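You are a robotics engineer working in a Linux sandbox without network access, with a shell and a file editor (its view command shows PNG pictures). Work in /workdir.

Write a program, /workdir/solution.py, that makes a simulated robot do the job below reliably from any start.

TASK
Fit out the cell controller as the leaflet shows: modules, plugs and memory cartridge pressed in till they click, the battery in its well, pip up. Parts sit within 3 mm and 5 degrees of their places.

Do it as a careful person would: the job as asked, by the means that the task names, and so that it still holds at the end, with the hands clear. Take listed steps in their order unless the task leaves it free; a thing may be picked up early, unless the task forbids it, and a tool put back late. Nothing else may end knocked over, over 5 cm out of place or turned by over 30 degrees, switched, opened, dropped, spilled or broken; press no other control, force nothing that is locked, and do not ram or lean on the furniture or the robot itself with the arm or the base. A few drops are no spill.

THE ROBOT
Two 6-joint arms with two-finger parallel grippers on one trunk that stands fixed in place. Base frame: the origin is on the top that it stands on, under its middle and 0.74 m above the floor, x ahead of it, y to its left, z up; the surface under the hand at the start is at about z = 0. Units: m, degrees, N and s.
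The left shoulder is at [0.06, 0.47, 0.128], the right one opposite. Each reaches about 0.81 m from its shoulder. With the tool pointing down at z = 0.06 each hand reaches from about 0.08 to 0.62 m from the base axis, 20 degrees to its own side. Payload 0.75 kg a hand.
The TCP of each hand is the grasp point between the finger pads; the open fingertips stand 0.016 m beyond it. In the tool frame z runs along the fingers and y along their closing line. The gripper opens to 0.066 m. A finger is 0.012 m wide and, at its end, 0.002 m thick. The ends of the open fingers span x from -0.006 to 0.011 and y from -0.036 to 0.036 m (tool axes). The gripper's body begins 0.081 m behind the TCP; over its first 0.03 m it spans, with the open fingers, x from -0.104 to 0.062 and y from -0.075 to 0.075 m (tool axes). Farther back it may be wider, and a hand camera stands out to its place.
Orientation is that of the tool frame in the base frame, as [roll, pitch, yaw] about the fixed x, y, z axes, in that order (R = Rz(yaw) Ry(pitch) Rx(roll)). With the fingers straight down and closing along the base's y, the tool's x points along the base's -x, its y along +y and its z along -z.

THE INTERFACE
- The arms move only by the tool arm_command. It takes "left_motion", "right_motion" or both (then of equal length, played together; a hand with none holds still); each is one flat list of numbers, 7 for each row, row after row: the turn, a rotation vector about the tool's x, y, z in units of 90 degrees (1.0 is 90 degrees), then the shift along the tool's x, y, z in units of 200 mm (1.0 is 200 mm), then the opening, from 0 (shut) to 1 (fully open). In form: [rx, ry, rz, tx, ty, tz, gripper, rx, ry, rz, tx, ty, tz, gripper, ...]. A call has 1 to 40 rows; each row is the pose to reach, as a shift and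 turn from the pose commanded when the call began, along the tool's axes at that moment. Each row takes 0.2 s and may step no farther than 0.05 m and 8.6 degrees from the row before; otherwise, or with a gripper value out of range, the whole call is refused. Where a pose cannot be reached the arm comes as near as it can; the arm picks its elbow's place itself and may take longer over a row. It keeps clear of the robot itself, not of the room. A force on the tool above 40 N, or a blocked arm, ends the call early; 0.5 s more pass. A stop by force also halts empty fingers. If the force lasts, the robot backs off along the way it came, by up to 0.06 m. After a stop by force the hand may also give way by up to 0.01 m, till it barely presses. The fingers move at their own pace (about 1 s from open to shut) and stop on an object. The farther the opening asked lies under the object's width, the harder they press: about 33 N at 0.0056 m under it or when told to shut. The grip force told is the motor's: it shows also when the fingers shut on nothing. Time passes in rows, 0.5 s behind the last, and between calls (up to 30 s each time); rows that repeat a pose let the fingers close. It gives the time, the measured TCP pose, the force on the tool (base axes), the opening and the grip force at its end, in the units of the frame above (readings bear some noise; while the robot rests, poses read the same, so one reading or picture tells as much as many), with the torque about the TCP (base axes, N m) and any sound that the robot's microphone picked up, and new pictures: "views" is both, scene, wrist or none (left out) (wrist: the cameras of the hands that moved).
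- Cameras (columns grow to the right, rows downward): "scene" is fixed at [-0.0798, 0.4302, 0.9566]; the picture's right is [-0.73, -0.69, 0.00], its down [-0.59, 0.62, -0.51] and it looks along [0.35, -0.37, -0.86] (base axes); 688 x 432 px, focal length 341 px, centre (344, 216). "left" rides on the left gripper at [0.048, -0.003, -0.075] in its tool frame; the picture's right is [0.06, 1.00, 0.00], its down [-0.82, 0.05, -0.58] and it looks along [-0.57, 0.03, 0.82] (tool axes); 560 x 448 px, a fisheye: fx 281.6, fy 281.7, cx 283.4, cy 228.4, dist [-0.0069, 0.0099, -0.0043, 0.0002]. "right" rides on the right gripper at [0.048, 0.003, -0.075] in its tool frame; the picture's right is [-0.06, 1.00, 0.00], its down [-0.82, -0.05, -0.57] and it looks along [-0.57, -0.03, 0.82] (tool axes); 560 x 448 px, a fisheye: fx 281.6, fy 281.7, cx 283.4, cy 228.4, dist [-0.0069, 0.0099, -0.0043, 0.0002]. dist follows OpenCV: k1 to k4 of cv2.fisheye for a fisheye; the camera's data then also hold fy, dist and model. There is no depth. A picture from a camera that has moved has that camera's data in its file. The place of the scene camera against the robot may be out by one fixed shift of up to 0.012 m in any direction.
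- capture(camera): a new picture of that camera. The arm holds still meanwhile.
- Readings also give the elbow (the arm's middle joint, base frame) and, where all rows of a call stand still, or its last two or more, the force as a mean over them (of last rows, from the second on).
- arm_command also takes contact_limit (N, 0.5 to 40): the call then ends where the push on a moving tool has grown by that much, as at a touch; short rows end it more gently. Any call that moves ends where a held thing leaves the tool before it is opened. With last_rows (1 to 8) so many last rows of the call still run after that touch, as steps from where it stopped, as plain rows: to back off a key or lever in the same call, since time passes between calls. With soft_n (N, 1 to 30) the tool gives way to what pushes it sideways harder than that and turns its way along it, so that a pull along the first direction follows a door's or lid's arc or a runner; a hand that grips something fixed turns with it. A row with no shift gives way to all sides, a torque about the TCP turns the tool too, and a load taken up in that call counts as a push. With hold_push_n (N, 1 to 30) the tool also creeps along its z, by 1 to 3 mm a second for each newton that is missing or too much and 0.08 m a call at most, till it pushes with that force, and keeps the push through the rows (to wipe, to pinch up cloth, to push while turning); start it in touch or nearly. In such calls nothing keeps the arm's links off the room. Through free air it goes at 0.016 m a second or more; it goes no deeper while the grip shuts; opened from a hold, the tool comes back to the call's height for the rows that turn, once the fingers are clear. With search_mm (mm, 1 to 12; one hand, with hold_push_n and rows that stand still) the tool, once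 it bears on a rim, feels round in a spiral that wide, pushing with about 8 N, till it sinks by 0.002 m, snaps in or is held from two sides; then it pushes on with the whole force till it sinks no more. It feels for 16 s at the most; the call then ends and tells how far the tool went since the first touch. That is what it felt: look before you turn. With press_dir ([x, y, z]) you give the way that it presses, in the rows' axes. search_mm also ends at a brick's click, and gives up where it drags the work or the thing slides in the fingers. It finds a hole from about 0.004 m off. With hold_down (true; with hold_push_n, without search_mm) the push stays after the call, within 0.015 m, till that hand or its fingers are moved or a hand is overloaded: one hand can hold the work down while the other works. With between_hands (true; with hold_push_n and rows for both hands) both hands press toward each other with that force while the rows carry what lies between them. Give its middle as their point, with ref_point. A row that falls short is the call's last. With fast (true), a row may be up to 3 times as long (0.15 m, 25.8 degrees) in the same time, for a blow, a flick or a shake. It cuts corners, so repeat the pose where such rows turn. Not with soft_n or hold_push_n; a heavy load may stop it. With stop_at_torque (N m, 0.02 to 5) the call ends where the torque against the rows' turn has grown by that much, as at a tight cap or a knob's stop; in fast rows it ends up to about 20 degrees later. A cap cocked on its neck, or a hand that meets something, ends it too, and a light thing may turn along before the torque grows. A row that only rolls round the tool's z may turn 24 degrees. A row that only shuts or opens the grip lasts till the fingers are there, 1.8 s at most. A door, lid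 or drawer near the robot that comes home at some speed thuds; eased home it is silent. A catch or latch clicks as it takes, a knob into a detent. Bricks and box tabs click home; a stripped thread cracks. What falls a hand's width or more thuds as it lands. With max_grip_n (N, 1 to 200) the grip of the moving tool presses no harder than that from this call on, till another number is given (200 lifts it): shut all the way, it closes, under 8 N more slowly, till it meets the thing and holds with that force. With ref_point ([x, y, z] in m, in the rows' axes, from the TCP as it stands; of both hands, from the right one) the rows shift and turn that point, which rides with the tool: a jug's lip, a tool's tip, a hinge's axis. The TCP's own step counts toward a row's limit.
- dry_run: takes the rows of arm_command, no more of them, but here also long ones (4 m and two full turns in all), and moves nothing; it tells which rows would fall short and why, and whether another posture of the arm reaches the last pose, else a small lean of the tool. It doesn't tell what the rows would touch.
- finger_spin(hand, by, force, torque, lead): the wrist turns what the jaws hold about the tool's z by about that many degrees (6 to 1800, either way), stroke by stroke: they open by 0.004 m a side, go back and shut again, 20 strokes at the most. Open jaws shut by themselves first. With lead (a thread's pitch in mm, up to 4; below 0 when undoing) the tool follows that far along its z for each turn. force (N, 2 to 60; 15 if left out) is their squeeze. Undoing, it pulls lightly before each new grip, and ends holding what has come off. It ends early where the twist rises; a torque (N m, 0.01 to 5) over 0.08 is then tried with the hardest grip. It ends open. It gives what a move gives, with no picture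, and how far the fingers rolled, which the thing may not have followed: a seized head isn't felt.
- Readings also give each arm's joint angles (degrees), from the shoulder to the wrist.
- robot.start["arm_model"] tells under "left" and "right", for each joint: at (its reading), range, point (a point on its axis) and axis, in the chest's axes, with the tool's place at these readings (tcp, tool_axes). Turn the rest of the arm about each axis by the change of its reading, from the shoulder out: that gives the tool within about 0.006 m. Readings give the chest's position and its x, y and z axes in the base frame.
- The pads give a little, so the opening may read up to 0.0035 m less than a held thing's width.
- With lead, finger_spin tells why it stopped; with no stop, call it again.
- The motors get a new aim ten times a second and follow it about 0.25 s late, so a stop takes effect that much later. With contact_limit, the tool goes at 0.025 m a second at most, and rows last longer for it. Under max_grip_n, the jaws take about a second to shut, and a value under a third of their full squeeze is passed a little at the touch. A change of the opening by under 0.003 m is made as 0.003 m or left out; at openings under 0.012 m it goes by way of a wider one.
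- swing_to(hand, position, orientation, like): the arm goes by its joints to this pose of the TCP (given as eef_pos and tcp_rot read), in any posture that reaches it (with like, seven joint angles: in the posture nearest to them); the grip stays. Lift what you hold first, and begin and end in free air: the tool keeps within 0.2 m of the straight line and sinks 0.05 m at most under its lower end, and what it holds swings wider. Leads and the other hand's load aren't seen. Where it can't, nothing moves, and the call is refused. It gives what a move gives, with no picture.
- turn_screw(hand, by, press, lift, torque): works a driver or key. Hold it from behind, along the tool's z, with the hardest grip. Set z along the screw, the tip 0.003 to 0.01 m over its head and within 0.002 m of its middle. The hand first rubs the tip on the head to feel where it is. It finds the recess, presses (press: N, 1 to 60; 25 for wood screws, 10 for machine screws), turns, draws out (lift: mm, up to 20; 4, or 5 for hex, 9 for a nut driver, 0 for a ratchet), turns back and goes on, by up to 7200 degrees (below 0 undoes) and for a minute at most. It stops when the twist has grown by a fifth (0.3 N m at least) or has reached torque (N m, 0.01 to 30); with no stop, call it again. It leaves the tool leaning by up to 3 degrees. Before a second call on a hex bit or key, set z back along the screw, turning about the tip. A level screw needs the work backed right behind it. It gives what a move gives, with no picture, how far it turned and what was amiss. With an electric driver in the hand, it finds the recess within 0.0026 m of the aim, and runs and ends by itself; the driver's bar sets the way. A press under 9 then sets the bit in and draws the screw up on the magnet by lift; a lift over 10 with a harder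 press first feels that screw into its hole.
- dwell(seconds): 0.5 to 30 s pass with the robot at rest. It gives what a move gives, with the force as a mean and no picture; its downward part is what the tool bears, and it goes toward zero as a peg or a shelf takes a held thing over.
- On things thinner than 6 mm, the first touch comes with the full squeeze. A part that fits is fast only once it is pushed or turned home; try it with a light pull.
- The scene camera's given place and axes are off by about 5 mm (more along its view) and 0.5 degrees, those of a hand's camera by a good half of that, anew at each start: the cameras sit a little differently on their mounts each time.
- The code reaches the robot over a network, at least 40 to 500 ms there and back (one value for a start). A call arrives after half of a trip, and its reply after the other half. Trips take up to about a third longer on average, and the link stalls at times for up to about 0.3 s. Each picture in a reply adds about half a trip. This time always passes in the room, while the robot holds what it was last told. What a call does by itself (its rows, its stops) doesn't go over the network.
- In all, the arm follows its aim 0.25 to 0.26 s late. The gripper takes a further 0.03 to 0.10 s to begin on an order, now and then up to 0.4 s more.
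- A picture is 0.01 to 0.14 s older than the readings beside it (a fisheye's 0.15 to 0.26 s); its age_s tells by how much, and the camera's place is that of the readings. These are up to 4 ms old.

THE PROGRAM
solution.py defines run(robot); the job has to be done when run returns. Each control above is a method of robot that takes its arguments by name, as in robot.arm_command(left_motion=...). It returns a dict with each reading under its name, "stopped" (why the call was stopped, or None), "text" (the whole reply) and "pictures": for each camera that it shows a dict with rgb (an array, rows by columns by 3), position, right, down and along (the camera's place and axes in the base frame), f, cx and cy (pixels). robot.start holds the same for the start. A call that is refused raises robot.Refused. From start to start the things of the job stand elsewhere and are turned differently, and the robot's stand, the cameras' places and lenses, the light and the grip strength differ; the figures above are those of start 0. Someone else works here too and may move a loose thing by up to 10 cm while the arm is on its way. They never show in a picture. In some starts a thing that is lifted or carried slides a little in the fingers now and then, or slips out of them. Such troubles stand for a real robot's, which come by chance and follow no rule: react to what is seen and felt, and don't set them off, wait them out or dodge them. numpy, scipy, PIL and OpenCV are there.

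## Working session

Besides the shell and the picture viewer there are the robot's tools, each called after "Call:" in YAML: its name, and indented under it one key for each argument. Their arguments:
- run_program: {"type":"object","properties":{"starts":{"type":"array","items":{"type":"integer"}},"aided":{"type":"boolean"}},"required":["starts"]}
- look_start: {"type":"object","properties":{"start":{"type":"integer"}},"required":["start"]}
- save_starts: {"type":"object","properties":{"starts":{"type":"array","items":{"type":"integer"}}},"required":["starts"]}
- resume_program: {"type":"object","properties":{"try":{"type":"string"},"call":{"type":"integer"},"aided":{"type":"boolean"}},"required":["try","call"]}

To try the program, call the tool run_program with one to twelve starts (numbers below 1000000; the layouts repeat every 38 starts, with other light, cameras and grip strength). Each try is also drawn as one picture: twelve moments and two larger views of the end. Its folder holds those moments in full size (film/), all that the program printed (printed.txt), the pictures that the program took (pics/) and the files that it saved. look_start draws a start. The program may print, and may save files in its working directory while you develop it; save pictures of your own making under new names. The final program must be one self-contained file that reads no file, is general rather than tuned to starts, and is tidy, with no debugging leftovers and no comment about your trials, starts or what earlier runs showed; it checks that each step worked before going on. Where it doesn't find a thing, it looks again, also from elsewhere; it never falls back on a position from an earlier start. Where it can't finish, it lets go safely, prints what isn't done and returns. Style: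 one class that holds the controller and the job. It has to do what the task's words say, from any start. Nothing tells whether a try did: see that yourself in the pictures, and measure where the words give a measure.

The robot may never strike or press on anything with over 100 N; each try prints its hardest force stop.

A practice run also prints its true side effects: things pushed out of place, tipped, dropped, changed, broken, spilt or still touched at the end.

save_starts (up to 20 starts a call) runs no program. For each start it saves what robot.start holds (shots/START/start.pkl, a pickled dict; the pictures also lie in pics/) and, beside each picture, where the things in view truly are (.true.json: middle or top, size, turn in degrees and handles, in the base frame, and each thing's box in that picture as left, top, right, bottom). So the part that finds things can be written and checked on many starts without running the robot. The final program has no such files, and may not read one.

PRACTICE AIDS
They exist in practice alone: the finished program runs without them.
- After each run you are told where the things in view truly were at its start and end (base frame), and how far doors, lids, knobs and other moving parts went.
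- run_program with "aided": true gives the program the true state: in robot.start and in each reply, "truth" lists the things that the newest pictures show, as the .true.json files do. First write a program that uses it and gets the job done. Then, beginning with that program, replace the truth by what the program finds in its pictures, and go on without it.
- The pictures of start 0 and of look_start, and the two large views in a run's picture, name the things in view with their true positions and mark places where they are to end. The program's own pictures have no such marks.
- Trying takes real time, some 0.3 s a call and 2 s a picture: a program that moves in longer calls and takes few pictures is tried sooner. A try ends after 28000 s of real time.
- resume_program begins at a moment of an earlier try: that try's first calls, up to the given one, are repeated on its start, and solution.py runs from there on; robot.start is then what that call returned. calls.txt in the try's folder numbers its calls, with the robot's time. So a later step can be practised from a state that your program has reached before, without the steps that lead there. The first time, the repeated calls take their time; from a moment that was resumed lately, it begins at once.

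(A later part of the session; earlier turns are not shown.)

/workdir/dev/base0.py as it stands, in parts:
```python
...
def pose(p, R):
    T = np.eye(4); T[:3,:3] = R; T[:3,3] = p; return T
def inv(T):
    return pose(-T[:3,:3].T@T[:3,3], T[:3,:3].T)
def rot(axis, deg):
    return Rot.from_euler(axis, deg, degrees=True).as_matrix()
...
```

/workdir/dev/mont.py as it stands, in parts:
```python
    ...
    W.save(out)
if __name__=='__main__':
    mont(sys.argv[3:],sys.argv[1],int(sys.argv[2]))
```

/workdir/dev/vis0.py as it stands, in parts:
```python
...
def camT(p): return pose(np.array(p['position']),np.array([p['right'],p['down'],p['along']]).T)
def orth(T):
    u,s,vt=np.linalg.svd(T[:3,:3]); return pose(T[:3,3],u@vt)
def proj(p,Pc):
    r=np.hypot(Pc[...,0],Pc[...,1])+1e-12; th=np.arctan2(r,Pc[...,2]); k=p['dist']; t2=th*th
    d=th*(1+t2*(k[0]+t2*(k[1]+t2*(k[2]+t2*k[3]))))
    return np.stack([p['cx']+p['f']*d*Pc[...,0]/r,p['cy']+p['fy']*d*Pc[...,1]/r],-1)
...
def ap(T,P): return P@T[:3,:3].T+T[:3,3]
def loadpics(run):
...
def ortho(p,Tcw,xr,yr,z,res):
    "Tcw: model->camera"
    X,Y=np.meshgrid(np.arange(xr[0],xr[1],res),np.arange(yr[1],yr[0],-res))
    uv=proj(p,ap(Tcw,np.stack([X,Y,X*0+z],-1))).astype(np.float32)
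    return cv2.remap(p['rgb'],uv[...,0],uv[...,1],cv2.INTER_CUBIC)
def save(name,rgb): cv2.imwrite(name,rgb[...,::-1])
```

View /workdir/tmp/m.png

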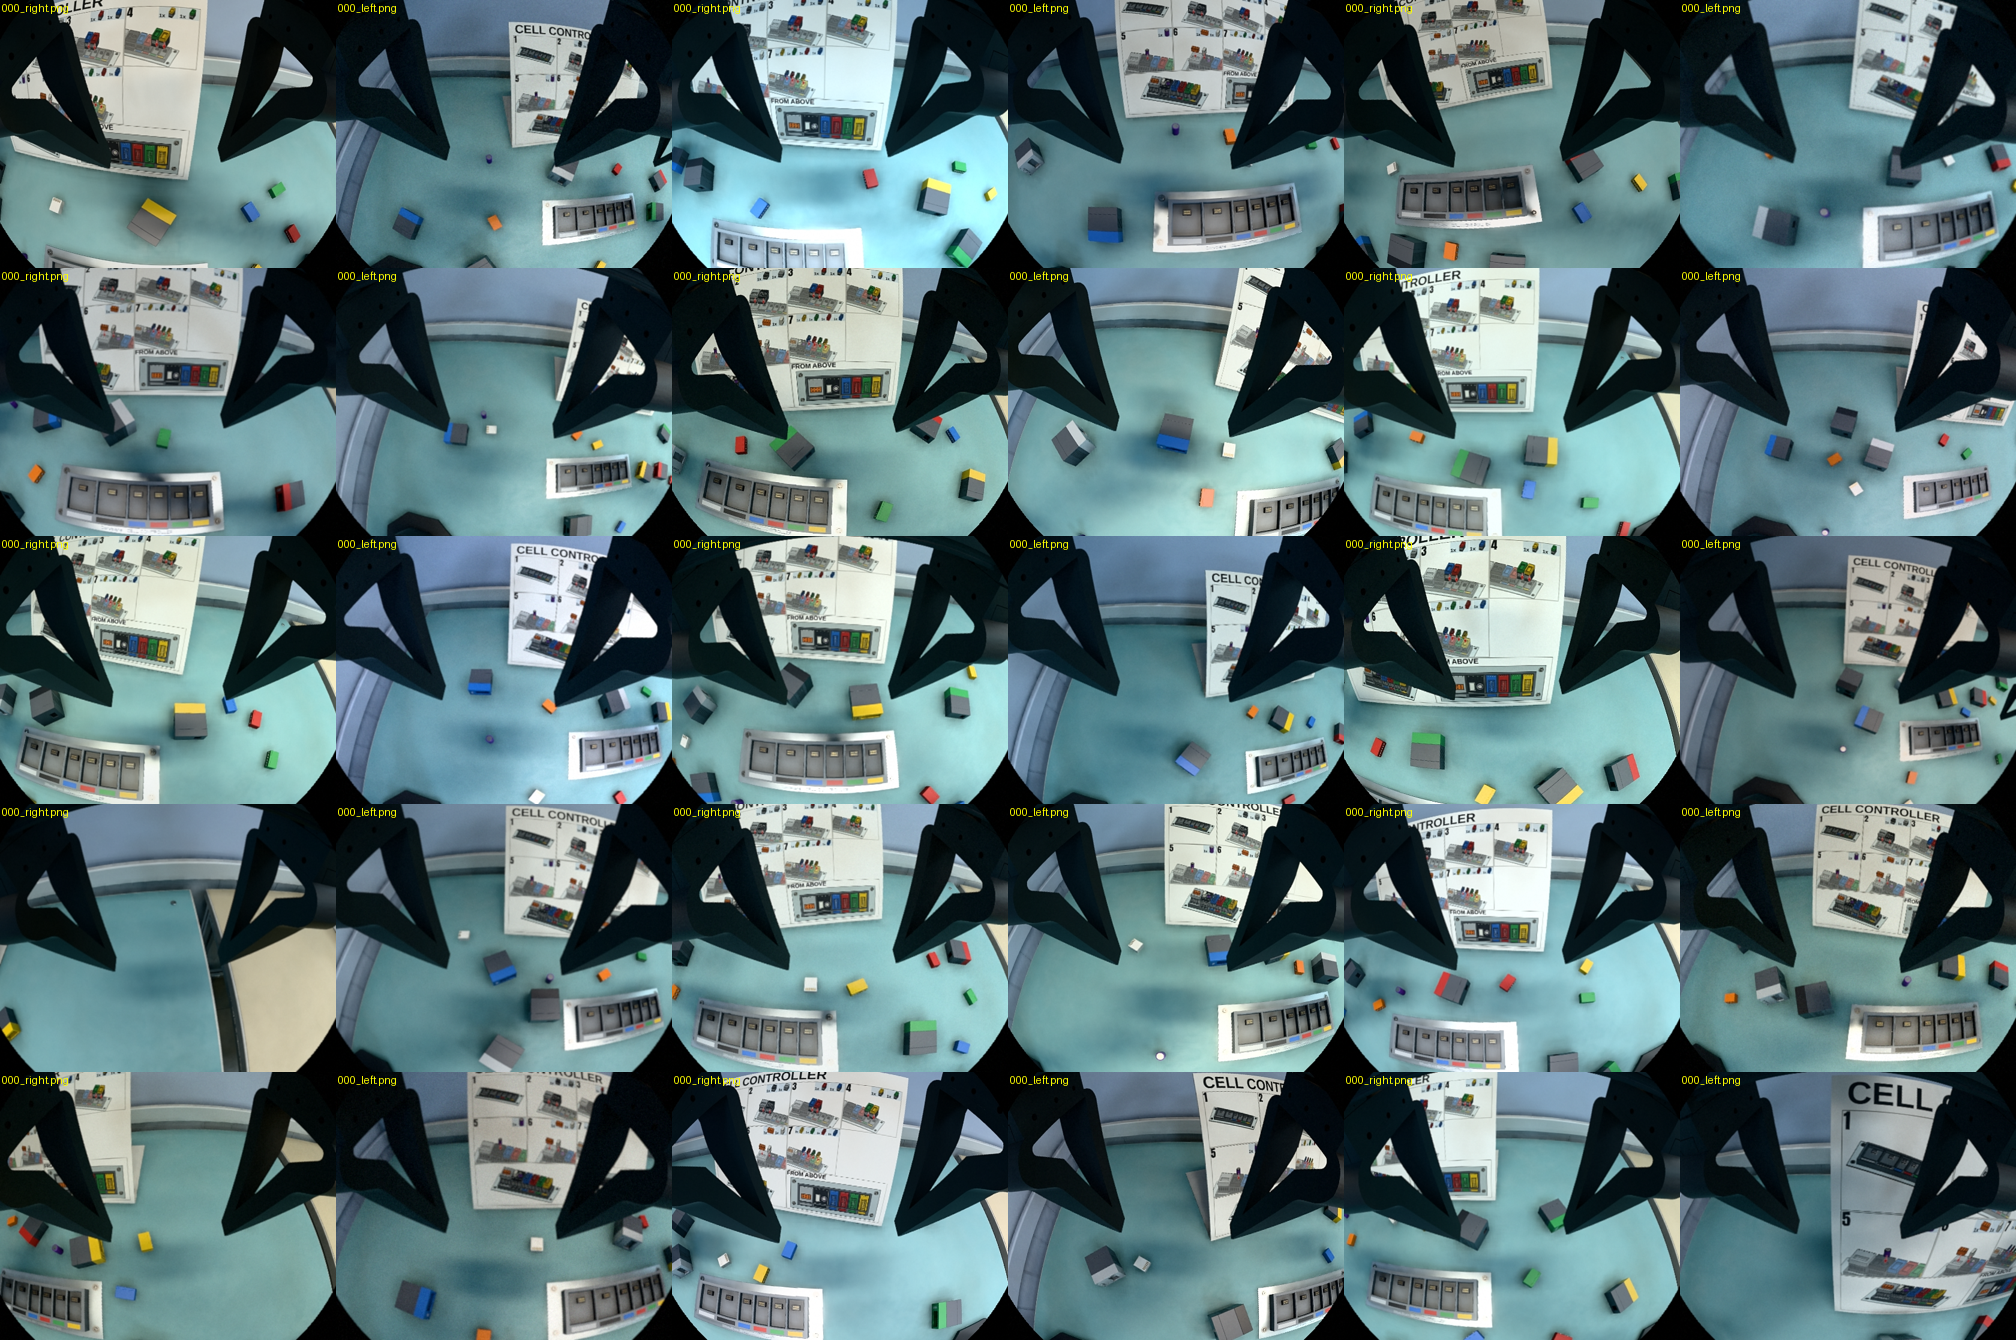

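```bash
cd /workdir; python3 - <<'E'
import pickle,json
for s in range(40):
    d=pickle.load(open(f'shots/{s}/start.pkl','rb'))
    t=json.load(open(f'shots/{s}/pics/000_right.true.json'))['things']
    l=[x for x in t if x['name']=='leaflet']
    print(s,d['left_eef_pos'],d['left_tcp_rot'],d['right_eef_pos'],d['right_tcp_rot'],[(x['centre'],x['yaw']) for x in l])
E
cat > dev/fit0.py <<'E'
from vis0 import *
from scipy.optimize import least_squares
def rect(x0,x1,y0,y1,z):
    c=[(x0,y0,z),(x1,y0,z),(x1,y1,z),(x0,y1,z)]
    return [(c[i],c[(i+1)%4]) for i in range(4)]
def hidden(P,eye,boxes,eps=4e-4):
    "P (n,3), boxes (m,2,3)"
    d=eye-P; d=d/np.linalg.norm(d,axis=1,keepdims=True); d=np.where(abs(d)<1e-9,1e-9,d)
    a=(boxes[None,:,0]+eps-P[:,None])/d[:,None]; b=(boxes[None,:,1]-eps-P[:,None])/d[:,None]
    lo=np.minimum(a,b).max(-1); hi=np.maximum(a,b).min(-1)
    return ((hi>lo)&(hi>0)).any(1)
def edge_search(img,uv,tan,R,sig=None):
    n=np.stack([-tan[:,1],tan[:,0]],1)
    s=np.arange(-R-1,R+1.01,0.5)
    prof=0
    for t in (-1.5,0,1.5):
        q=(uv[:,None]+s[None,:,None]*n[:,None]+t*tan[:,None]).astype(np.float32)
        prof=prof+cv2.remap(img,q[...,0],q[...,1],cv2.INTER_CUBIC)/3
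    g=np.linalg.norm(prof[:,2:]-prof[:,:-2],axis=-1); s=s[1:-1]
    pk=(g[:,1:-1]>=g[:,:-2])&(g[:,1:-1]>g[:,2:])
    sc=g[:,1:-1]*pk*np.exp(-0.5*(s[1:-1]/(sig or R))**2)
    k=sc.argmax(1)+1; i=np.arange(len(uv))
    a,b,c=g[i,k-1],g[i,k],g[i,k+1]
    off=s[k]+0.5*0.5*(a-c)/np.minimum(a-2*b+c,-1e-6)
    return uv+off[:,None]*n,n,b*(sc.max(1)>0)
def dpose(x): return pose(x[:3],Rot.from_rotvec(x[3:6]).as_matrix())
def fingermask(p):
    g=cv2.GaussianBlur(p['rgb'],(0,0),1.5).max(-1)
    m=(g<38).astype(np.uint8)
    m=cv2.morphologyEx(m,cv2.MORPH_OPEN,np.ones((7,7)))
    n,l=cv2.connectedComponents(m)
    keep=set(np.r_[l[0],l[-1],l[:,0],l[:,-1]])-{0}
    return cv2.dilate(np.isin(l,list(keep)).astype(np.uint8),np.ones((11,11)))>0
def draw(p,T,P,S=3,col=(255,255,0),im=None):
    if im is None: im=cv2.resize(p['rgb'],None,fx=S,fy=S,interpolation=cv2.INTER_CUBIC)
    for u,v in proj(p,ap(T,P)):
        cv2.circle(im,(int((u+.5)*S*16-8),int((v+.5)*S*16-8)),16,col,-1,cv2.LINE_AA,4)
    return im
E
python3 - <<'E'
import sys; sys.path.insert(0,'dev')
from fit0 import *
P=loadpics('runs/005_start0')[-8:]
a=cv2.resize(P[3]['rgb'][0:200,170:400],None,fx=4,fy=4,interpolation=cv2.INTER_CUBIC)
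b=cv2.resize(P[5]['rgb'][40:240,170:400],None,fx=4,fy=4,interpolation=cv2.INTER_CUBIC)
o=np.hstack([a,b])[::-1,::-1]
save('tmp/m.png',(255*(o/255.)**0.65).astype(np.uint8))
E
```

```text
0 [0.3033, 0.1815, 0.2678] [179.4, -0.5, 179.9] [0.3398, -0.0943, 0.2144] [-179.3, -0.5, -179.7] [([0.556, 0.091, 0.133], -86.0)]
1 [0.3042, 0.1807, 0.2852] [179.5, -0.5, 179.9] [0.3301, -0.1238, 0.2145] [-179.3, -0.5, -179.7] [([0.569, -0.033, 0.133], -92.0)]
2 [0.337, 0.1034, 0.2596] [179.2, -0.6, 179.7] [0.2943, -0.196, 0.3054] [-179.5, -0.5, -179.8] [([0.617, -0.064, 0.133], -78.0)]
3 [0.3208, 0.1458, 0.2146] [179.3, -0.6, 179.8] [0.3308, -0.1217, 0.2144] [-179.3, -0.6, -179.8] [([0.554, 0.01, 0.133], -86.0)]
4 [0.2955, 0.2964, 0.3053] [179.5, -0.6, 179.9] [0.2887, -0.0034, 0.2134] [-179.1, -0.5, -179.8] [([0.605, -0.036, 0.133], -88.0)]
5 [0.2844, 0.3905, 0.2714] [179.7, -0.6, -180.0] [0.3955, -0.4704, 0.203] [-179.9, -0.8, 179.8] [([0.457, 0.083, 0.133], -88.0)]
6 [0.3213, 0.4468, 0.2612] [-180.0, -0.8, -179.9] [0.289, 0.0073, 0.2133] [-179.3, -0.4, -179.7] [([0.457, 0.169, 0.133], -95.0)]
7 [0.3176, 0.273, 0.3061] [179.4, -0.6, 180.0] [0.352, -0.0268, 0.2137] [-179.2, -0.6, -179.8] [([0.612, 0.053, 0.133], -80.0)]
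8 [0.3906, 0.2844, 0.2152] [179.6, -0.7, 179.9] [0.345, -0.0722, 0.2136] [-179.3, -0.6, -179.6] [([0.556, 0.035, 0.133], -97.0)]
9 [0.3261, 0.1338, 0.2149] [179.4, -0.5, 179.7] [0.3219, -0.1425, 0.2146] [-179.3, -0.6, -179.7] [([0.614, 0.043, 0.133], -85.0)]
10 [0.302, 0.3432, 0.3417] [179.6, -0.5, -180.0] [0.2876, -0.0246, 0.2136] [-179.2, -0.4, -179.8] [([0.61, 0.072, 0.133], -85.0)]
11 [0.3419, 0.0864, 0.2145] [179.3, -0.5, 179.8] [0.2974, -0.1901, 0.254] [-179.3, -0.5, -179.8] [([0.611, -0.131, 0.133], -103.0)]
12 [0.3297, 0.3485, 0.2941] [179.8, -0.7, -180.0] [0.2892, 0.0087, 0.2133] [-179.1, -0.5, -179.9] [([0.548, 0.052, 0.133], -88.0)]
13 [0.3054, 0.2854, 0.3457] [179.7, -0.6, 179.8] [0.2868, -0.0331, 0.2579] [-179.2, -0.4, -179.8] [([0.596, -0.086, 0.133], -95.0)]
14 [0.305, 0.179, 0.2731] [179.4, -0.4, 179.9] [0.3429, -0.0823, 0.2138] [-179.2, -0.6, -179.8] [([0.569, 0.008, 0.133], -82.0)]
15 [0.3767, 0.1789, 0.2149] [179.4, -0.6, 179.8] [0.3035, -0.1809, 0.245] [-179.4, -0.5, 180.0] [([0.616, -0.113, 0.133], -101.0)]
16 [0.3278, 0.1284, 0.2152] [179.4, -0.5, 179.7] [0.3087, -0.1701, 0.2432] [-179.3, -0.5, -179.7] [([0.553, -0.022, 0.133], -91.0)]
17 [0.2869, 0.3053, 0.3238] [179.5, -0.5, 179.9] [0.3952, -0.4703, 0.2033] [-179.8, -0.9, 179.9] []
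18 [0.3042, 0.1795, 0.2487] [179.4, -0.5, 179.8] [0.3333, -0.1136, 0.214] [-179.3, -0.7, -179.7] [([0.62, 0.036, 0.133], -101.0)]
19 [0.3015, 0.29, 0.2892] [179.5, -0.6, 180.0] [0.35, -0.0474, 0.2136] [-179.2, -0.6, -179.8] [([0.603, 0.104, 0.133], -93.0)]
20 [0.3659, 0.2003, 0.2151] [179.4, -0.6, 179.8] [0.3346, -0.1104, 0.2144] [-179.3, -0.6, -179.7] [([0.605, -0.013, 0.133], -96.0)]
21 [0.2976, 0.2946, 0.318] [179.5, -0.5, 180.0] [0.3955, -0.4698, 0.2032] [-179.8, -0.8, -179.7] [([0.568, 0.022, 0.133], -80.0)]
22 [0.3412, 0.0882, 0.2459] [179.3, -0.6, 179.7] [0.359, -0.2106, 0.2149] [-179.5, -0.8, -179.7] [([0.514, -0.087, 0.133], -86.0)]
23 [0.2804, 0.3107, 0.3307] [179.6, -0.5, 179.9] [0.2883, -0.0056, 0.2131] [-179.1, -0.5, -179.8] [([0.61, 0.118, 0.133], -89.0)]
24 [0.3153, 0.3963, 0.2855] [179.9, -0.8, 179.9] [0.3958, -0.4697, 0.2036] [-179.9, -0.7, -179.7] [([0.484, 0.181, 0.133], -92.0)]
25 [0.3052, 0.1777, 0.2657] [179.3, -0.6, 179.7] [0.3247, -0.1372, 0.2149] [-179.3, -0.6, -179.7] [([0.593, -0.016, 0.133], -92.0)]
26 [0.3185, 0.1522, 0.2449] [179.3, -0.6, 179.8] [0.3363, -0.1065, 0.2142] [-179.3, -0.6, -179.7] [([0.62, -0.004, 0.133], -83.0)]
27 [0.3253, 0.1353, 0.2351] [179.2, -0.6, 179.8] [0.3178, -0.1537, 0.2391] [-179.4, -0.6, -179.7] [([0.618, -0.034, 0.133], -92.0)]
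28 [0.3212, 0.1458, 0.2154] [179.3, -0.5, 179.8] [0.3151, -0.1588, 0.2619] [-179.3, -0.6, -179.7] [([0.562, -0.031, 0.133], -96.0)]
29 [0.3135, 0.1632, 0.2448] [179.4, -0.5, 179.9] [0.3388, -0.0973, 0.2145] [-179.3, -0.6, -179.6] [([0.604, 0.066, 0.133], -96.0)]
30 [0.3476, 0.057, 0.2135] [179.2, -0.5, 179.7] [0.3538, -0.2215, 0.2158] [-179.4, -0.5, -179.8] [([0.616, 0.031, 0.133], -96.0)]
31 [0.3391, 0.244, 0.2153] [179.4, -0.7, 179.9] [0.3444, -0.077, 0.2363] [-179.3, -0.6, -179.7] [([0.599, 0.103, 0.133], -88.0)]
32 [0.3334, 0.1146, 0.2145] [179.2, -0.5, 179.7] [0.3025, -0.1807, 0.2489] [-179.3, -0.5, -179.7] [([0.555, -0.096, 0.133], -101.0)]
33 [0.3247, 0.2636, 0.25] [179.5, -0.6, 179.8] [0.3489, -0.0519, 0.2132] [-179.1, -0.6, -179.8] [([0.547, 0.037, 0.133], -74.0)]
34 [0.3205, 0.1482, 0.2834] [179.3, -0.6, 179.8] [0.3265, -0.1347, 0.2422] [-179.4, -0.5, -179.8] [([0.611, 0.089, 0.133], -92.0)]
35 [0.3754, 0.1808, 0.2145] [179.3, -0.7, 179.7] [0.3368, -0.1035, 0.2139] [-179.2, -0.6, -179.8] [([0.408, -0.01, 0.133], -92.0)]
36 [0.2747, 0.0871, 0.2723] [179.2, -0.5, 179.7] [0.3036, -0.1808, 0.27] [-179.4, -0.4, -179.9] [([0.598, 0.057, 0.133], -83.0)]
37 [0.3214, 0.1455, 0.2505] [179.3, -0.5, 179.7] [0.3227, -0.1415, 0.2152] [-179.4, -0.6, -179.8] [([0.6, 0.127, 0.133], -89.0)]
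38 [0.3264, 0.1326, 0.2153] [179.3, -0.4, 179.7] [0.2681, -0.1061, 0.2155] [-179.3, -0.3, -179.8] [([0.556, 0.091, 0.133], -86.0)]
39 [0.3214, 0.1465, 0.2499] [179.2, -0.6, 179.8] [0.3322, -0.1184, 0.2148] [-179.4, -0.5, -179.8] [([0.569, -0.033, 0.133], -92.0)]
```

View /workdir/tmp/m.png

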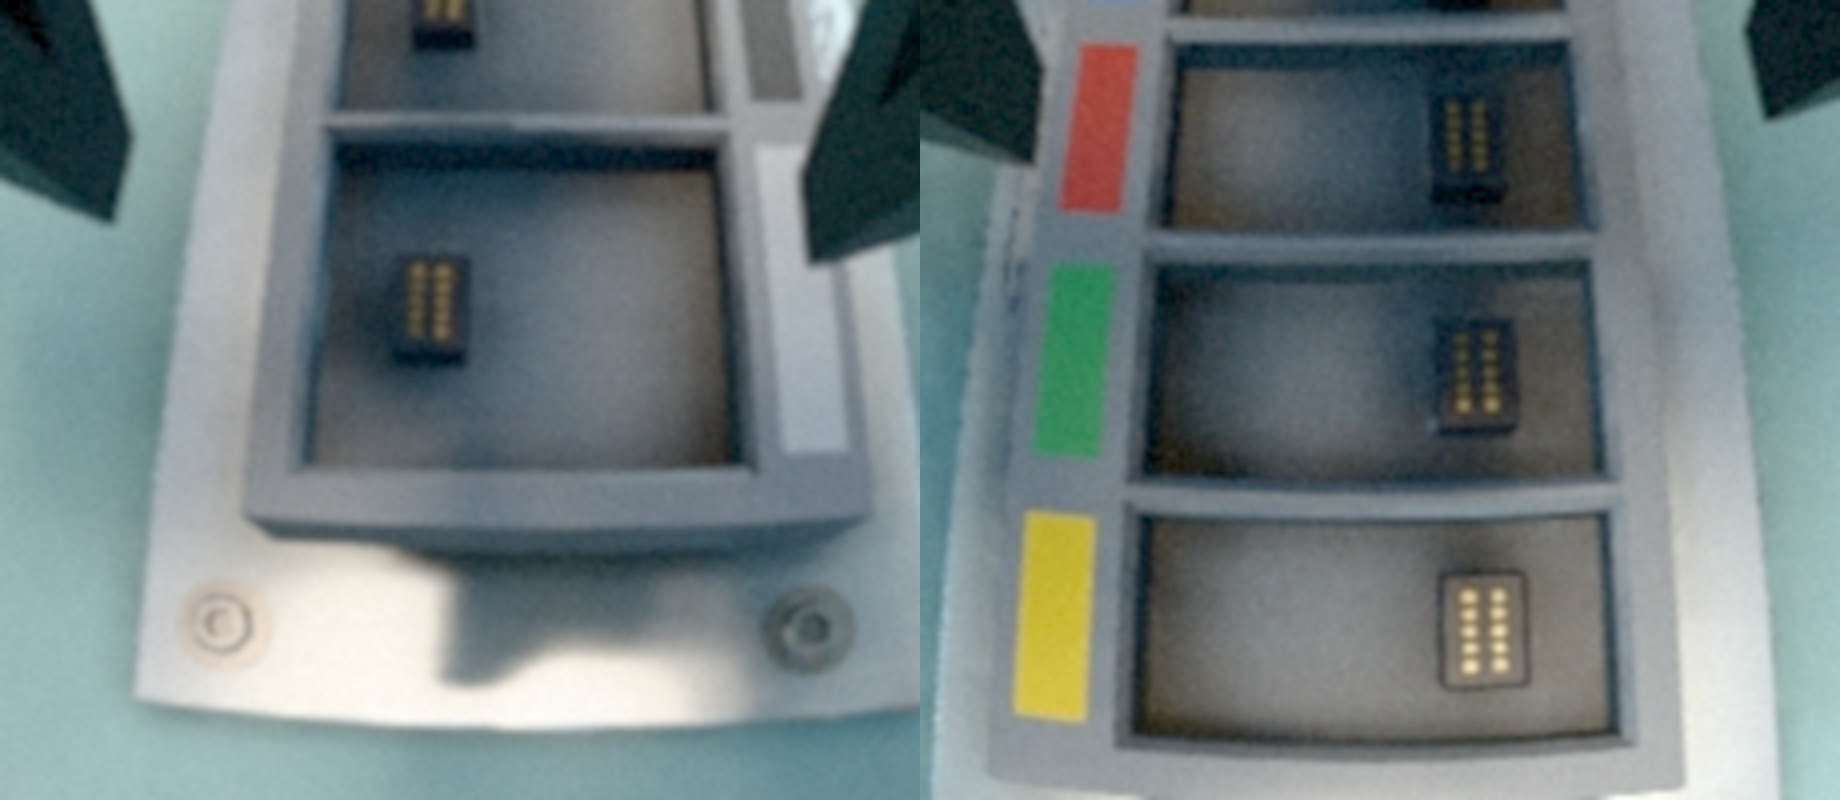

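```bash
cd /workdir; cat > dev/rackba.py <<'E'
from fit0 import *
WID=np.array([44,44,26,26,26,26.])
def centres(g):
    e=np.r_[0,np.cumsum(WID+g)]; c=e[:-1]+WID/2; return c-(e[-1]-g)/2
def find_rack(p,T=None):
    res=0.002
    W=pose([0.28,0,0],rot('z',-90))
    T=orth(camT(p)) if T is None else T
    im=ortho(p,inv(T)@W,(-.35,.35),(-.25,.25),0.018,res).astype(np.float32)+4
    r,g,b=np.moveaxis(im/im.sum(-1,keepdims=True),-1,0)
    maps=[b-g,r-g,g-np.maximum(r,b),np.minimum(r,g)-b]
    maps=[cv2.blur(np.clip(m,0,.15),(7,3)) for m in maps]
    best=(0,)
    for yaw in range(-24,25,2):
        for sc in (.9,.95,1,1.05,1.1):
            u=np.array([np.cos(np.radians(yaw)),-np.sin(np.radians(yaw))])*sc*0.031/res
            tot=1
            for k,m in enumerate(maps):
                d=u*(k-1.5)
                tot=tot*(cv2.warpAffine(m,np.array([[1,0,-d[0]],[0,1,-d[1]]]),m.shape[::-1])+0.003)
            _,v,_,loc=cv2.minMaxLoc(tot)
            if v>best[0]: best=(v,yaw,sc,loc)
    v,yaw,sc,loc=best
    c=np.array([-.35+loc[0]*res,.25-loc[1]*res,0.018])
    c=ap(W,c); c=T[:3,3]+(c-T[:3,3])/sc
    R=W[:3,:3]@rot('z',yaw)
    return inv(T)@pose(c-R@np.array([0.049,-0.035,0.018]),R),v**.25
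G0=dict(g=5,zt=18,ly0=-39.5,ly1=-30.5,lm=1,px=135,py0=-54,py1=44,zp=2,bx=116,by0=-43,by1=34,cl=0.5,zc=16,zf=6,cx=6,cy0=10,cy1=18,cz=11)
def model(G,step=5):
    c=centres(G['g']); S=[];tag=[]
    def add(s,t): S.extend(s); tag.extend([t]*len(s))
    for x,w in zip(c,WID):
        add(rect(x-w/2+G['lm'],x+w/2-G['lm'],G['ly0'],G['ly1'],G['zt']),0)
        h=w/2+G['cl'];k=26+G['cl']
        add(rect(x-h,x+h,-k,k,G['zc']),1)
        add(rect(x-h,x+h,-k,k,G['zf']),2)
        add(rect(x-G['cx'],x+G['cx'],G['cy0'],G['cy1'],G['cz']),3)
    add(rect(-G['px'],G['px'],G['py0'],G['py1'],G['zp']),4)
    add(rect(-G['bx'],G['bx'],G['by0'],G['by1'],G['zt']),5)
    B=[((-G['bx'],G['by0'],0),(G['bx'],-26-G['cl'],G['zc'])),((-G['bx'],26+G['cl'],0),(G['bx'],G['by1'],G['zc'])),
       ((-G['bx'],G['by0'],0),(G['bx'],-28.5,G['zt'])),((-G['bx'],28.5,0),(G['bx'],G['by1'],G['zt']))]
    lo=np.r_[-G['bx'],c+WID/2+G['cl']]; hi=np.r_[c-WID/2-G['cl'],G['bx']]
    for a,b in zip(lo,hi):
        B.append(((a,-27,0),(b,27,G['zc']))); B.append(((a+1.2,-27,0),(b-1.2,27,G['zt'])))
    return np.array(S,float)/1000,np.array(tag),np.array(B,float)/1000
S0,_,_=model(G0)
idx=[];fr=[]
for i,s in enumerate(S0):
    L=np.linalg.norm(s[1]-s[0]); n=max(1,int((L-0.003)/0.003))
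    idx+=[i]*n; fr+=list(0.5+(np.arange(n)-(n-1)/2)*0.003/L)
idx=np.array(idx);fr=np.array(fr)[:,None]
def points(G):
    S,tag,B=model(G); return S[idx,0]*(1-fr)+S[idx,1]*fr,S[idx,1]-S[idx,0],tag[idx],B
def measure(p,T,G,R,tags):
    P,D,tag,B=points(G)
    uv=proj(p,ap(T,P)); t=proj(p,ap(T,P+D*1e-3))-uv; t/=np.linalg.norm(t,axis=1,keepdims=True)
    ok=(uv[:,0]>8)&(uv[:,0]<552)&(uv[:,1]>8)&(uv[:,1]<440)&np.isin(tag,tags)
    ok[ok]&=~p['mask'][uv[ok,1].astype(int),uv[ok,0].astype(int)]
    ok&=~hidden(P,inv(T)[:3,3],B,1e-4)
    i=np.where(ok)[0]
    q,n,g=edge_search(p['img'],uv[i],t[i],R)
    k=g>2
    return i[k],q[k],n[k],tag[i[k]]
def prep(p):
    p['mask']=fingermask(p); p['img']=cv2.GaussianBlur(p['rgb'].astype(np.float32),(0,0),0.7)
if __name__=='__main__':
    P=loadpics('runs/005_start0')[-8:]
    Ts=[]
    for p in P:
        prep(p); T,v=find_rack(p); print(v)
        for R,tags in ((8,[0]),(6,[0]),(6,[0,4,1]),(4,[0,4,1,5]),(3,[0,1,4,5])):
            i,q,n,_=measure(p,T,G0,R,tags); X=points(G0)[0][i]
            f=lambda x:np.r_[((proj(p,ap(T@dpose(x),X))-q)*n).sum(1),x[3:5]*(300 if R>5 else 30)]
            T=T@dpose(least_squares(f,np.zeros(6),loss='cauchy',f_scale=R/3,x_scale=[.001]*3+[.01]*3).x)
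        Ts.append(T)
    G=dict(G0); keys=[k for k in G if k not in('g','zt')]
    for R in (4,3,3,2,2,2):
        M=[measure(p,T,G,R,[0,1,2,3,4,5]) for p,T in zip(P,Ts)]
        def f(x,split=False):
            X=points(dict(G,**{k:G[k]+x[j] for j,k in enumerate(keys)}))[0]; x=x[len(keys):].reshape(-1,6)*[.001,.001,.001,.01,.01,.01]
            r=[((proj(p,ap(T@dpose(y),X[m[0]]))-m[1])*m[2]).sum(1) for p,T,m,y in zip(P,Ts,M,x)]
            return np.concatenate(r)
        x=least_squares(f,np.zeros(len(keys)+6*len(P)),loss='cauchy',f_scale=0.5).x
        r=f(x); tg=np.concatenate([m[3] for m in M])
        G.update({k:G[k]+x[j] for j,k in enumerate(keys)})
        Ts=[T@dpose(y) for T,y in zip(Ts,x[len(keys):].reshape(-1,6)*[.001,.001,.001,.01,.01,.01])]
        print({k:round(float(v),2) for k,v in G.items()},[round(float(np.median(abs(r[tg==t]))),2) for t in range(6)])
    ims=[]
    for p,T,m in zip(P,Ts,M):
        Wr=orth(camT(p))@T
        print(p['hand'],Wr[:3,3]*1000,Rot.from_matrix(Wr[:3,:3]).as_euler('ZYX',degrees=True).round(2))
        ims.append(draw(p,T,points(G)[0][m[0]],2)[::-1,::-1])
    save('tmp/m.png',np.vstack([np.hstack([ims[2],ims[3]]),np.hstack([ims[5],ims[6]])]))
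    pickle.dump((G,Ts),open('tmp/rackba.pkl','wb'))
E
cd /workdir; PYTHONPATH=dev python3 dev/rackba.py
```

```text
Traceback (most recent call last):
  File "/workdir/dev/rackba.py", line 1, in <module>
    from fit0 import *
  File "/workdir/dev/fit0.py", line 1, in <module>
    from vis0 import *
  File "/workdir/dev/vis0.py", line 1, in <module>
    import numpy as np, cv2, pickle, json
ModuleNotFoundError: No module named 'cv2'
```

View /workdir/tmp/m.png

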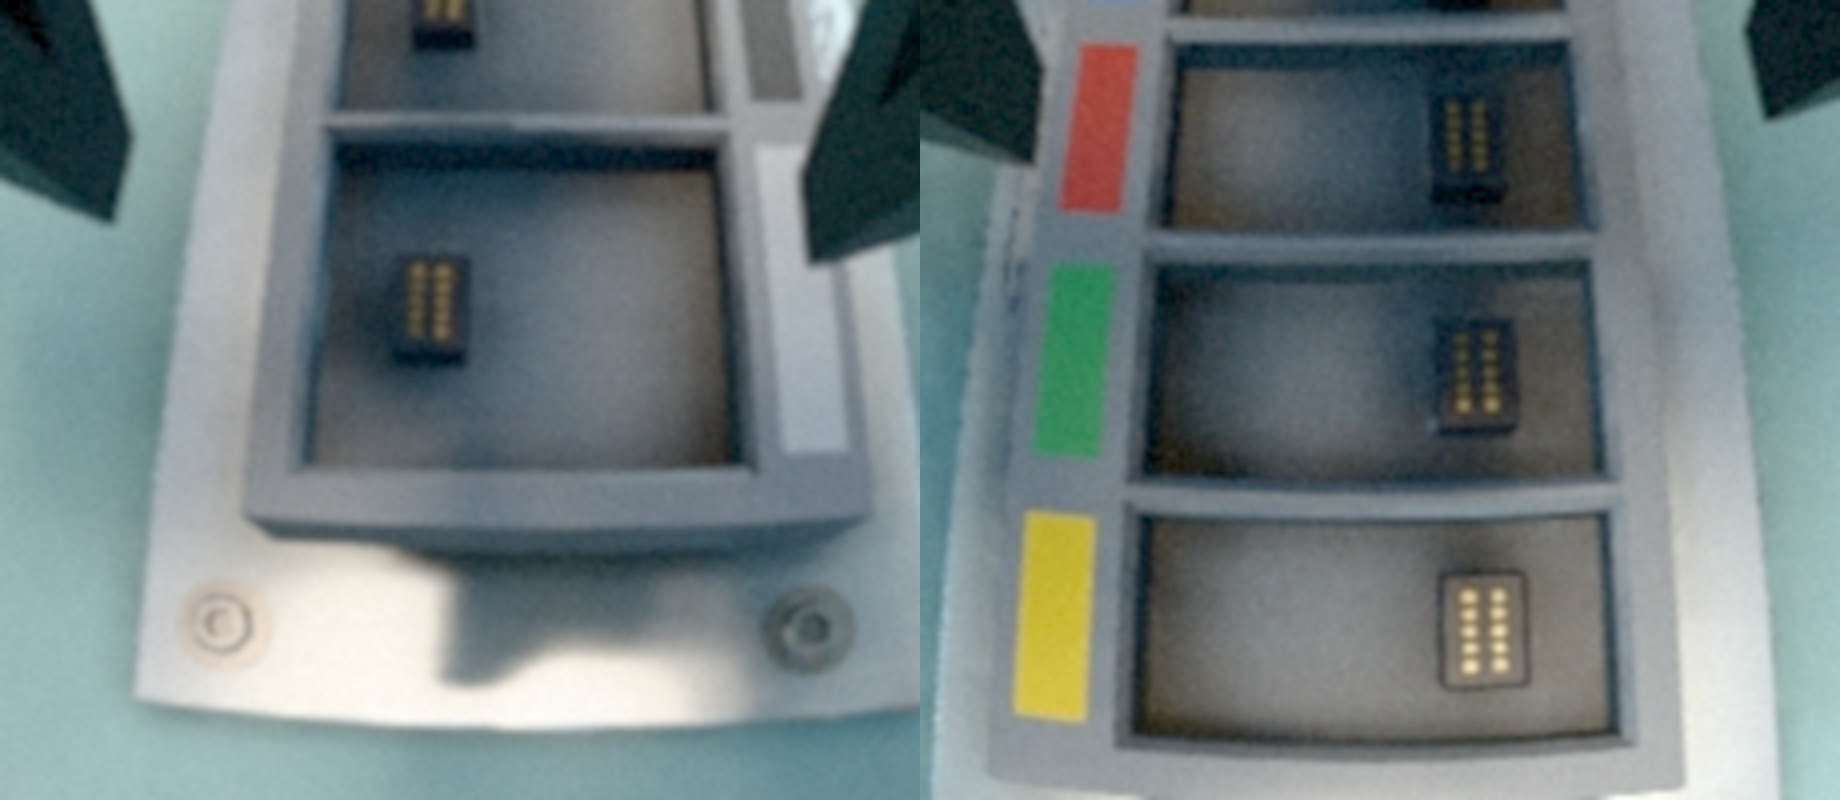

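```bash
cd /workdir; time python3 dev/rackba.py
```

```text
0.15083786256991794
0.15218224753348844
0.1528656032377463
0.15291168871957828
0.15174685428428183
0.1504256156897594
0.1471044623905548
0.1525724228169554
{'g': 5.0, 'zt': 18.0, 'ly0': -38.78, 'ly1': -30.6, 'lm': 0.97, 'px': 134.38, 'py0': -54.5, 'py1': 43.95, 'zp': 1.19, 'bx': 115.99, 'by0': -42.15, 'by1': 33.97, 'cl': 0.78, 'zc': 16.01, 'zf': 7.95, 'cx': 6.09, 'cy0': 10.18, 'cy1': 18.05, 'cz': 10.07} [0.53, 1.07, 1.41, 1.74, 0.77, 1.0]
{'g': 5.0, 'zt': 18.0, 'ly0': -38.82, 'ly1': -30.75, 'lm': 1.11, 'px': 134.38, 'py0': -55.19, 'py1': 44.15, 'zp': 0.42, 'bx': 115.96, 'by0': -42.18, 'by1': 33.89, 'cl': 0.96, 'zc': 16.06, 'zf': 8.12, 'cx': 6.55, 'cy0': 10.15, 'cy1': 18.17, 'cz': 9.0} [0.5, 0.89, 1.11, 0.98, 0.57, 0.69]
{'g': 5.0, 'zt': 18.0, 'ly0': -38.69, 'ly1': -30.67, 'lm': 1.09, 'px': 134.08, 'py0': -55.07, 'py1': 44.09, 'zp': 0.32, 'bx': 115.81, 'by0': -42.02, 'by1': 33.72, 'cl': 0.95, 'zc': 16.07, 'zf': 8.16, 'cx': 6.87, 'cy0': 10.02, 'cy1': 18.12, 'cz': 8.74} [0.48, 0.83, 1.02, 0.99, 0.53, 0.71]
{'g': 5.0, 'zt': 18.0, 'ly0': -38.64, 'ly1': -30.65, 'lm': 1.01, 'px': 134.13, 'py0': -55.08, 'py1': 44.08, 'zp': 0.22, 'bx': 115.88, 'by0': -41.99, 'by1': 33.71, 'cl': 0.91, 'zc': 16.01, 'zf': 8.11, 'cx': 6.76, 'cy0': 10.19, 'cy1': 18.12, 'cz': 8.52} [0.41, 0.66, 0.72, 0.73, 0.45, 0.56]
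{'g': 5.0, 'zt': 18.0, 'ly0': -38.59, 'ly1': -30.6, 'lm': 1.01, 'px': 134.09, 'py0': -55.09, 'py1': 44.15, 'zp': 0.11, 'bx': 115.88, 'by0': -41.93, 'by1': 33.63, 'cl': 0.85, 'zc': 16.01, 'zf': 8.1, 'cx': 6.47, 'cy0': 10.28, 'cy1': 18.15, 'cz': 8.17} [0.41, 0.62, 0.71, 0.61, 0.47, 0.55]
{'g': 5.0, 'zt': 18.0, 'ly0': -38.52, 'ly1': -30.57, 'lm': 1.01, 'px': 134.05, 'py0': -55.09, 'py1': 44.3, 'zp': -0.06, 'bx': 115.9, 'by0': -41.88, 'by1': 33.6, 'cl': 0.79, 'zc': 16.01, 'zf': 8.07, 'cx': 6.42, 'cy0': 10.36, 'cy1': 18.19, 'cz': 8.1} [0.39, 0.62, 0.73, 0.62, 0.44, 0.54]
right [576.8693 -30.93    -5.7839] [-121.1     0.04    1.46]
right [304.6293  20.2743  -2.9415] [-93.37  -2.09   0.76]
right [559.9089 -27.1643 -18.3632] [-73.62  -1.06   5.26]
right [299.7004  25.1271  -7.8354] [-94.24  -0.31   0.66]
left [299.1178  35.7156  10.808 ] [-88.06   1.39   1.95]
left [300.942   42.8736  20.0521] [-91.09   5.71   0.57]
left [296.753   30.3202   1.5181] [-88.29  -1.25  -1.39]
left [301.1674  42.297   22.671 ] [-90.8    4.58   0.4 ]
real	0m22.692s
user	0m39.111s
sys	0m0.337s
```

```bash
cd /workdir; sed -i 's/(-.25,.25),0.018,res/(-.25,.12),0.018,res/; s/.25-loc\[1\]\*res/.12-loc[1]*res/' dev/rackba.py; time python3 dev/rackba.py
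```

```text
0.1505172517090965
0.15218224753348844
0.14971995458367787
0.15291168871957828
0.15174685428428183
0.1504256156897594
0.1471044623905548
0.1525724228169554
{'g': 5.0, 'zt': 18.0, 'ly0': -38.71, 'ly1': -30.55, 'lm': 0.94, 'px': 135.37, 'py0': -54.75, 'py1': 43.69, 'zp': 0.69, 'bx': 115.94, 'by0': -42.12, 'by1': 33.8, 'cl': 0.85, 'zc': 15.75, 'zf': 7.71, 'cx': 6.16, 'cy0': 10.42, 'cy1': 18.29, 'cz': 8.4} [0.39, 0.84, 1.18, 1.8, 0.55, 0.9]
{'g': 5.0, 'zt': 18.0, 'ly0': -38.7, 'ly1': -30.71, 'lm': 0.94, 'px': 135.48, 'py0': -55.26, 'py1': 44.39, 'zp': -0.67, 'bx': 115.91, 'by0': -41.91, 'by1': 33.76, 'cl': 1.04, 'zc': 15.77, 'zf': 7.82, 'cx': 6.26, 'cy0': 10.34, 'cy1': 18.35, 'cz': 8.02} [0.33, 0.71, 0.91, 0.8, 0.47, 0.62]
{'g': 5.0, 'zt': 18.0, 'ly0': -38.63, 'ly1': -30.68, 'lm': 1.01, 'px': 135.3, 'py0': -55.12, 'py1': 44.2, 'zp': -0.81, 'bx': 115.79, 'by0': -41.73, 'by1': 33.71, 'cl': 1.1, 'zc': 15.8, 'zf': 7.91, 'cx': 6.08, 'cy0': 10.47, 'cy1': 18.35, 'cz': 7.8} [0.32, 0.67, 0.83, 0.83, 0.39, 0.64]
{'g': 5.0, 'zt': 18.0, 'ly0': -38.62, 'ly1': -30.67, 'lm': 1.01, 'px': 135.39, 'py0': -55.08, 'py1': 44.22, 'zp': -0.83, 'bx': 115.81, 'by0': -41.71, 'by1': 33.77, 'cl': 1.1, 'zc': 15.8, 'zf': 7.88, 'cx': 6.25, 'cy0': 10.56, 'cy1': 18.28, 'cz': 7.93} [0.29, 0.55, 0.58, 0.58, 0.34, 0.55]
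{'g': 5.0, 'zt': 18.0, 'ly0': -38.61, 'ly1': -30.67, 'lm': 0.99, 'px': 135.4, 'py0': -55.1, 'py1': 44.15, 'zp': -0.86, 'bx': 115.78, 'by0': -41.69, 'by1': 33.72, 'cl': 1.1, 'zc': 15.78, 'zf': 7.85, 'cx': 6.35, 'cy0': 10.54, 'cy1': 18.24, 'cz': 8.0} [0.29, 0.52, 0.56, 0.63, 0.34, 0.54]
{'g': 5.0, 'zt': 18.0, 'ly0': -38.62, 'ly1': -30.68, 'lm': 1.0, 'px': 135.34, 'py0': -55.08, 'py1': 44.11, 'zp': -0.78, 'bx': 115.77, 'by0': -41.7, 'by1': 33.7, 'cl': 1.11, 'zc': 15.77, 'zf': 7.88, 'cx': 6.35, 'cy0': 10.52, 'cy1': 18.21, 'cz': 8.09} [0.29, 0.53, 0.56, 0.63, 0.32, 0.56]
right [299.8996  16.06     5.3388] [-93.14  -4.4    2.1 ]
right [304.5223  20.299   -3.0484] [-93.44  -2.02   0.57]
right [296.7829  22.1922  -1.6641] [-93.41  -1.49  -0.29]
right [299.6065  24.933   -8.1165] [-94.29   0.02  -0.12]
left [298.8726  35.3942   8.806 ] [-87.99   0.05   0.51]
left [300.9615  43.3281  20.505 ] [-91.09   5.86   0.32]
left [296.7853  30.474    1.3113] [-88.3   -1.39  -1.75]
left [300.9752  42.3708  22.5792] [-90.71   4.46   0.16]
real	0m20.986s
user	0m35.386s
sys	0m0.340s
```

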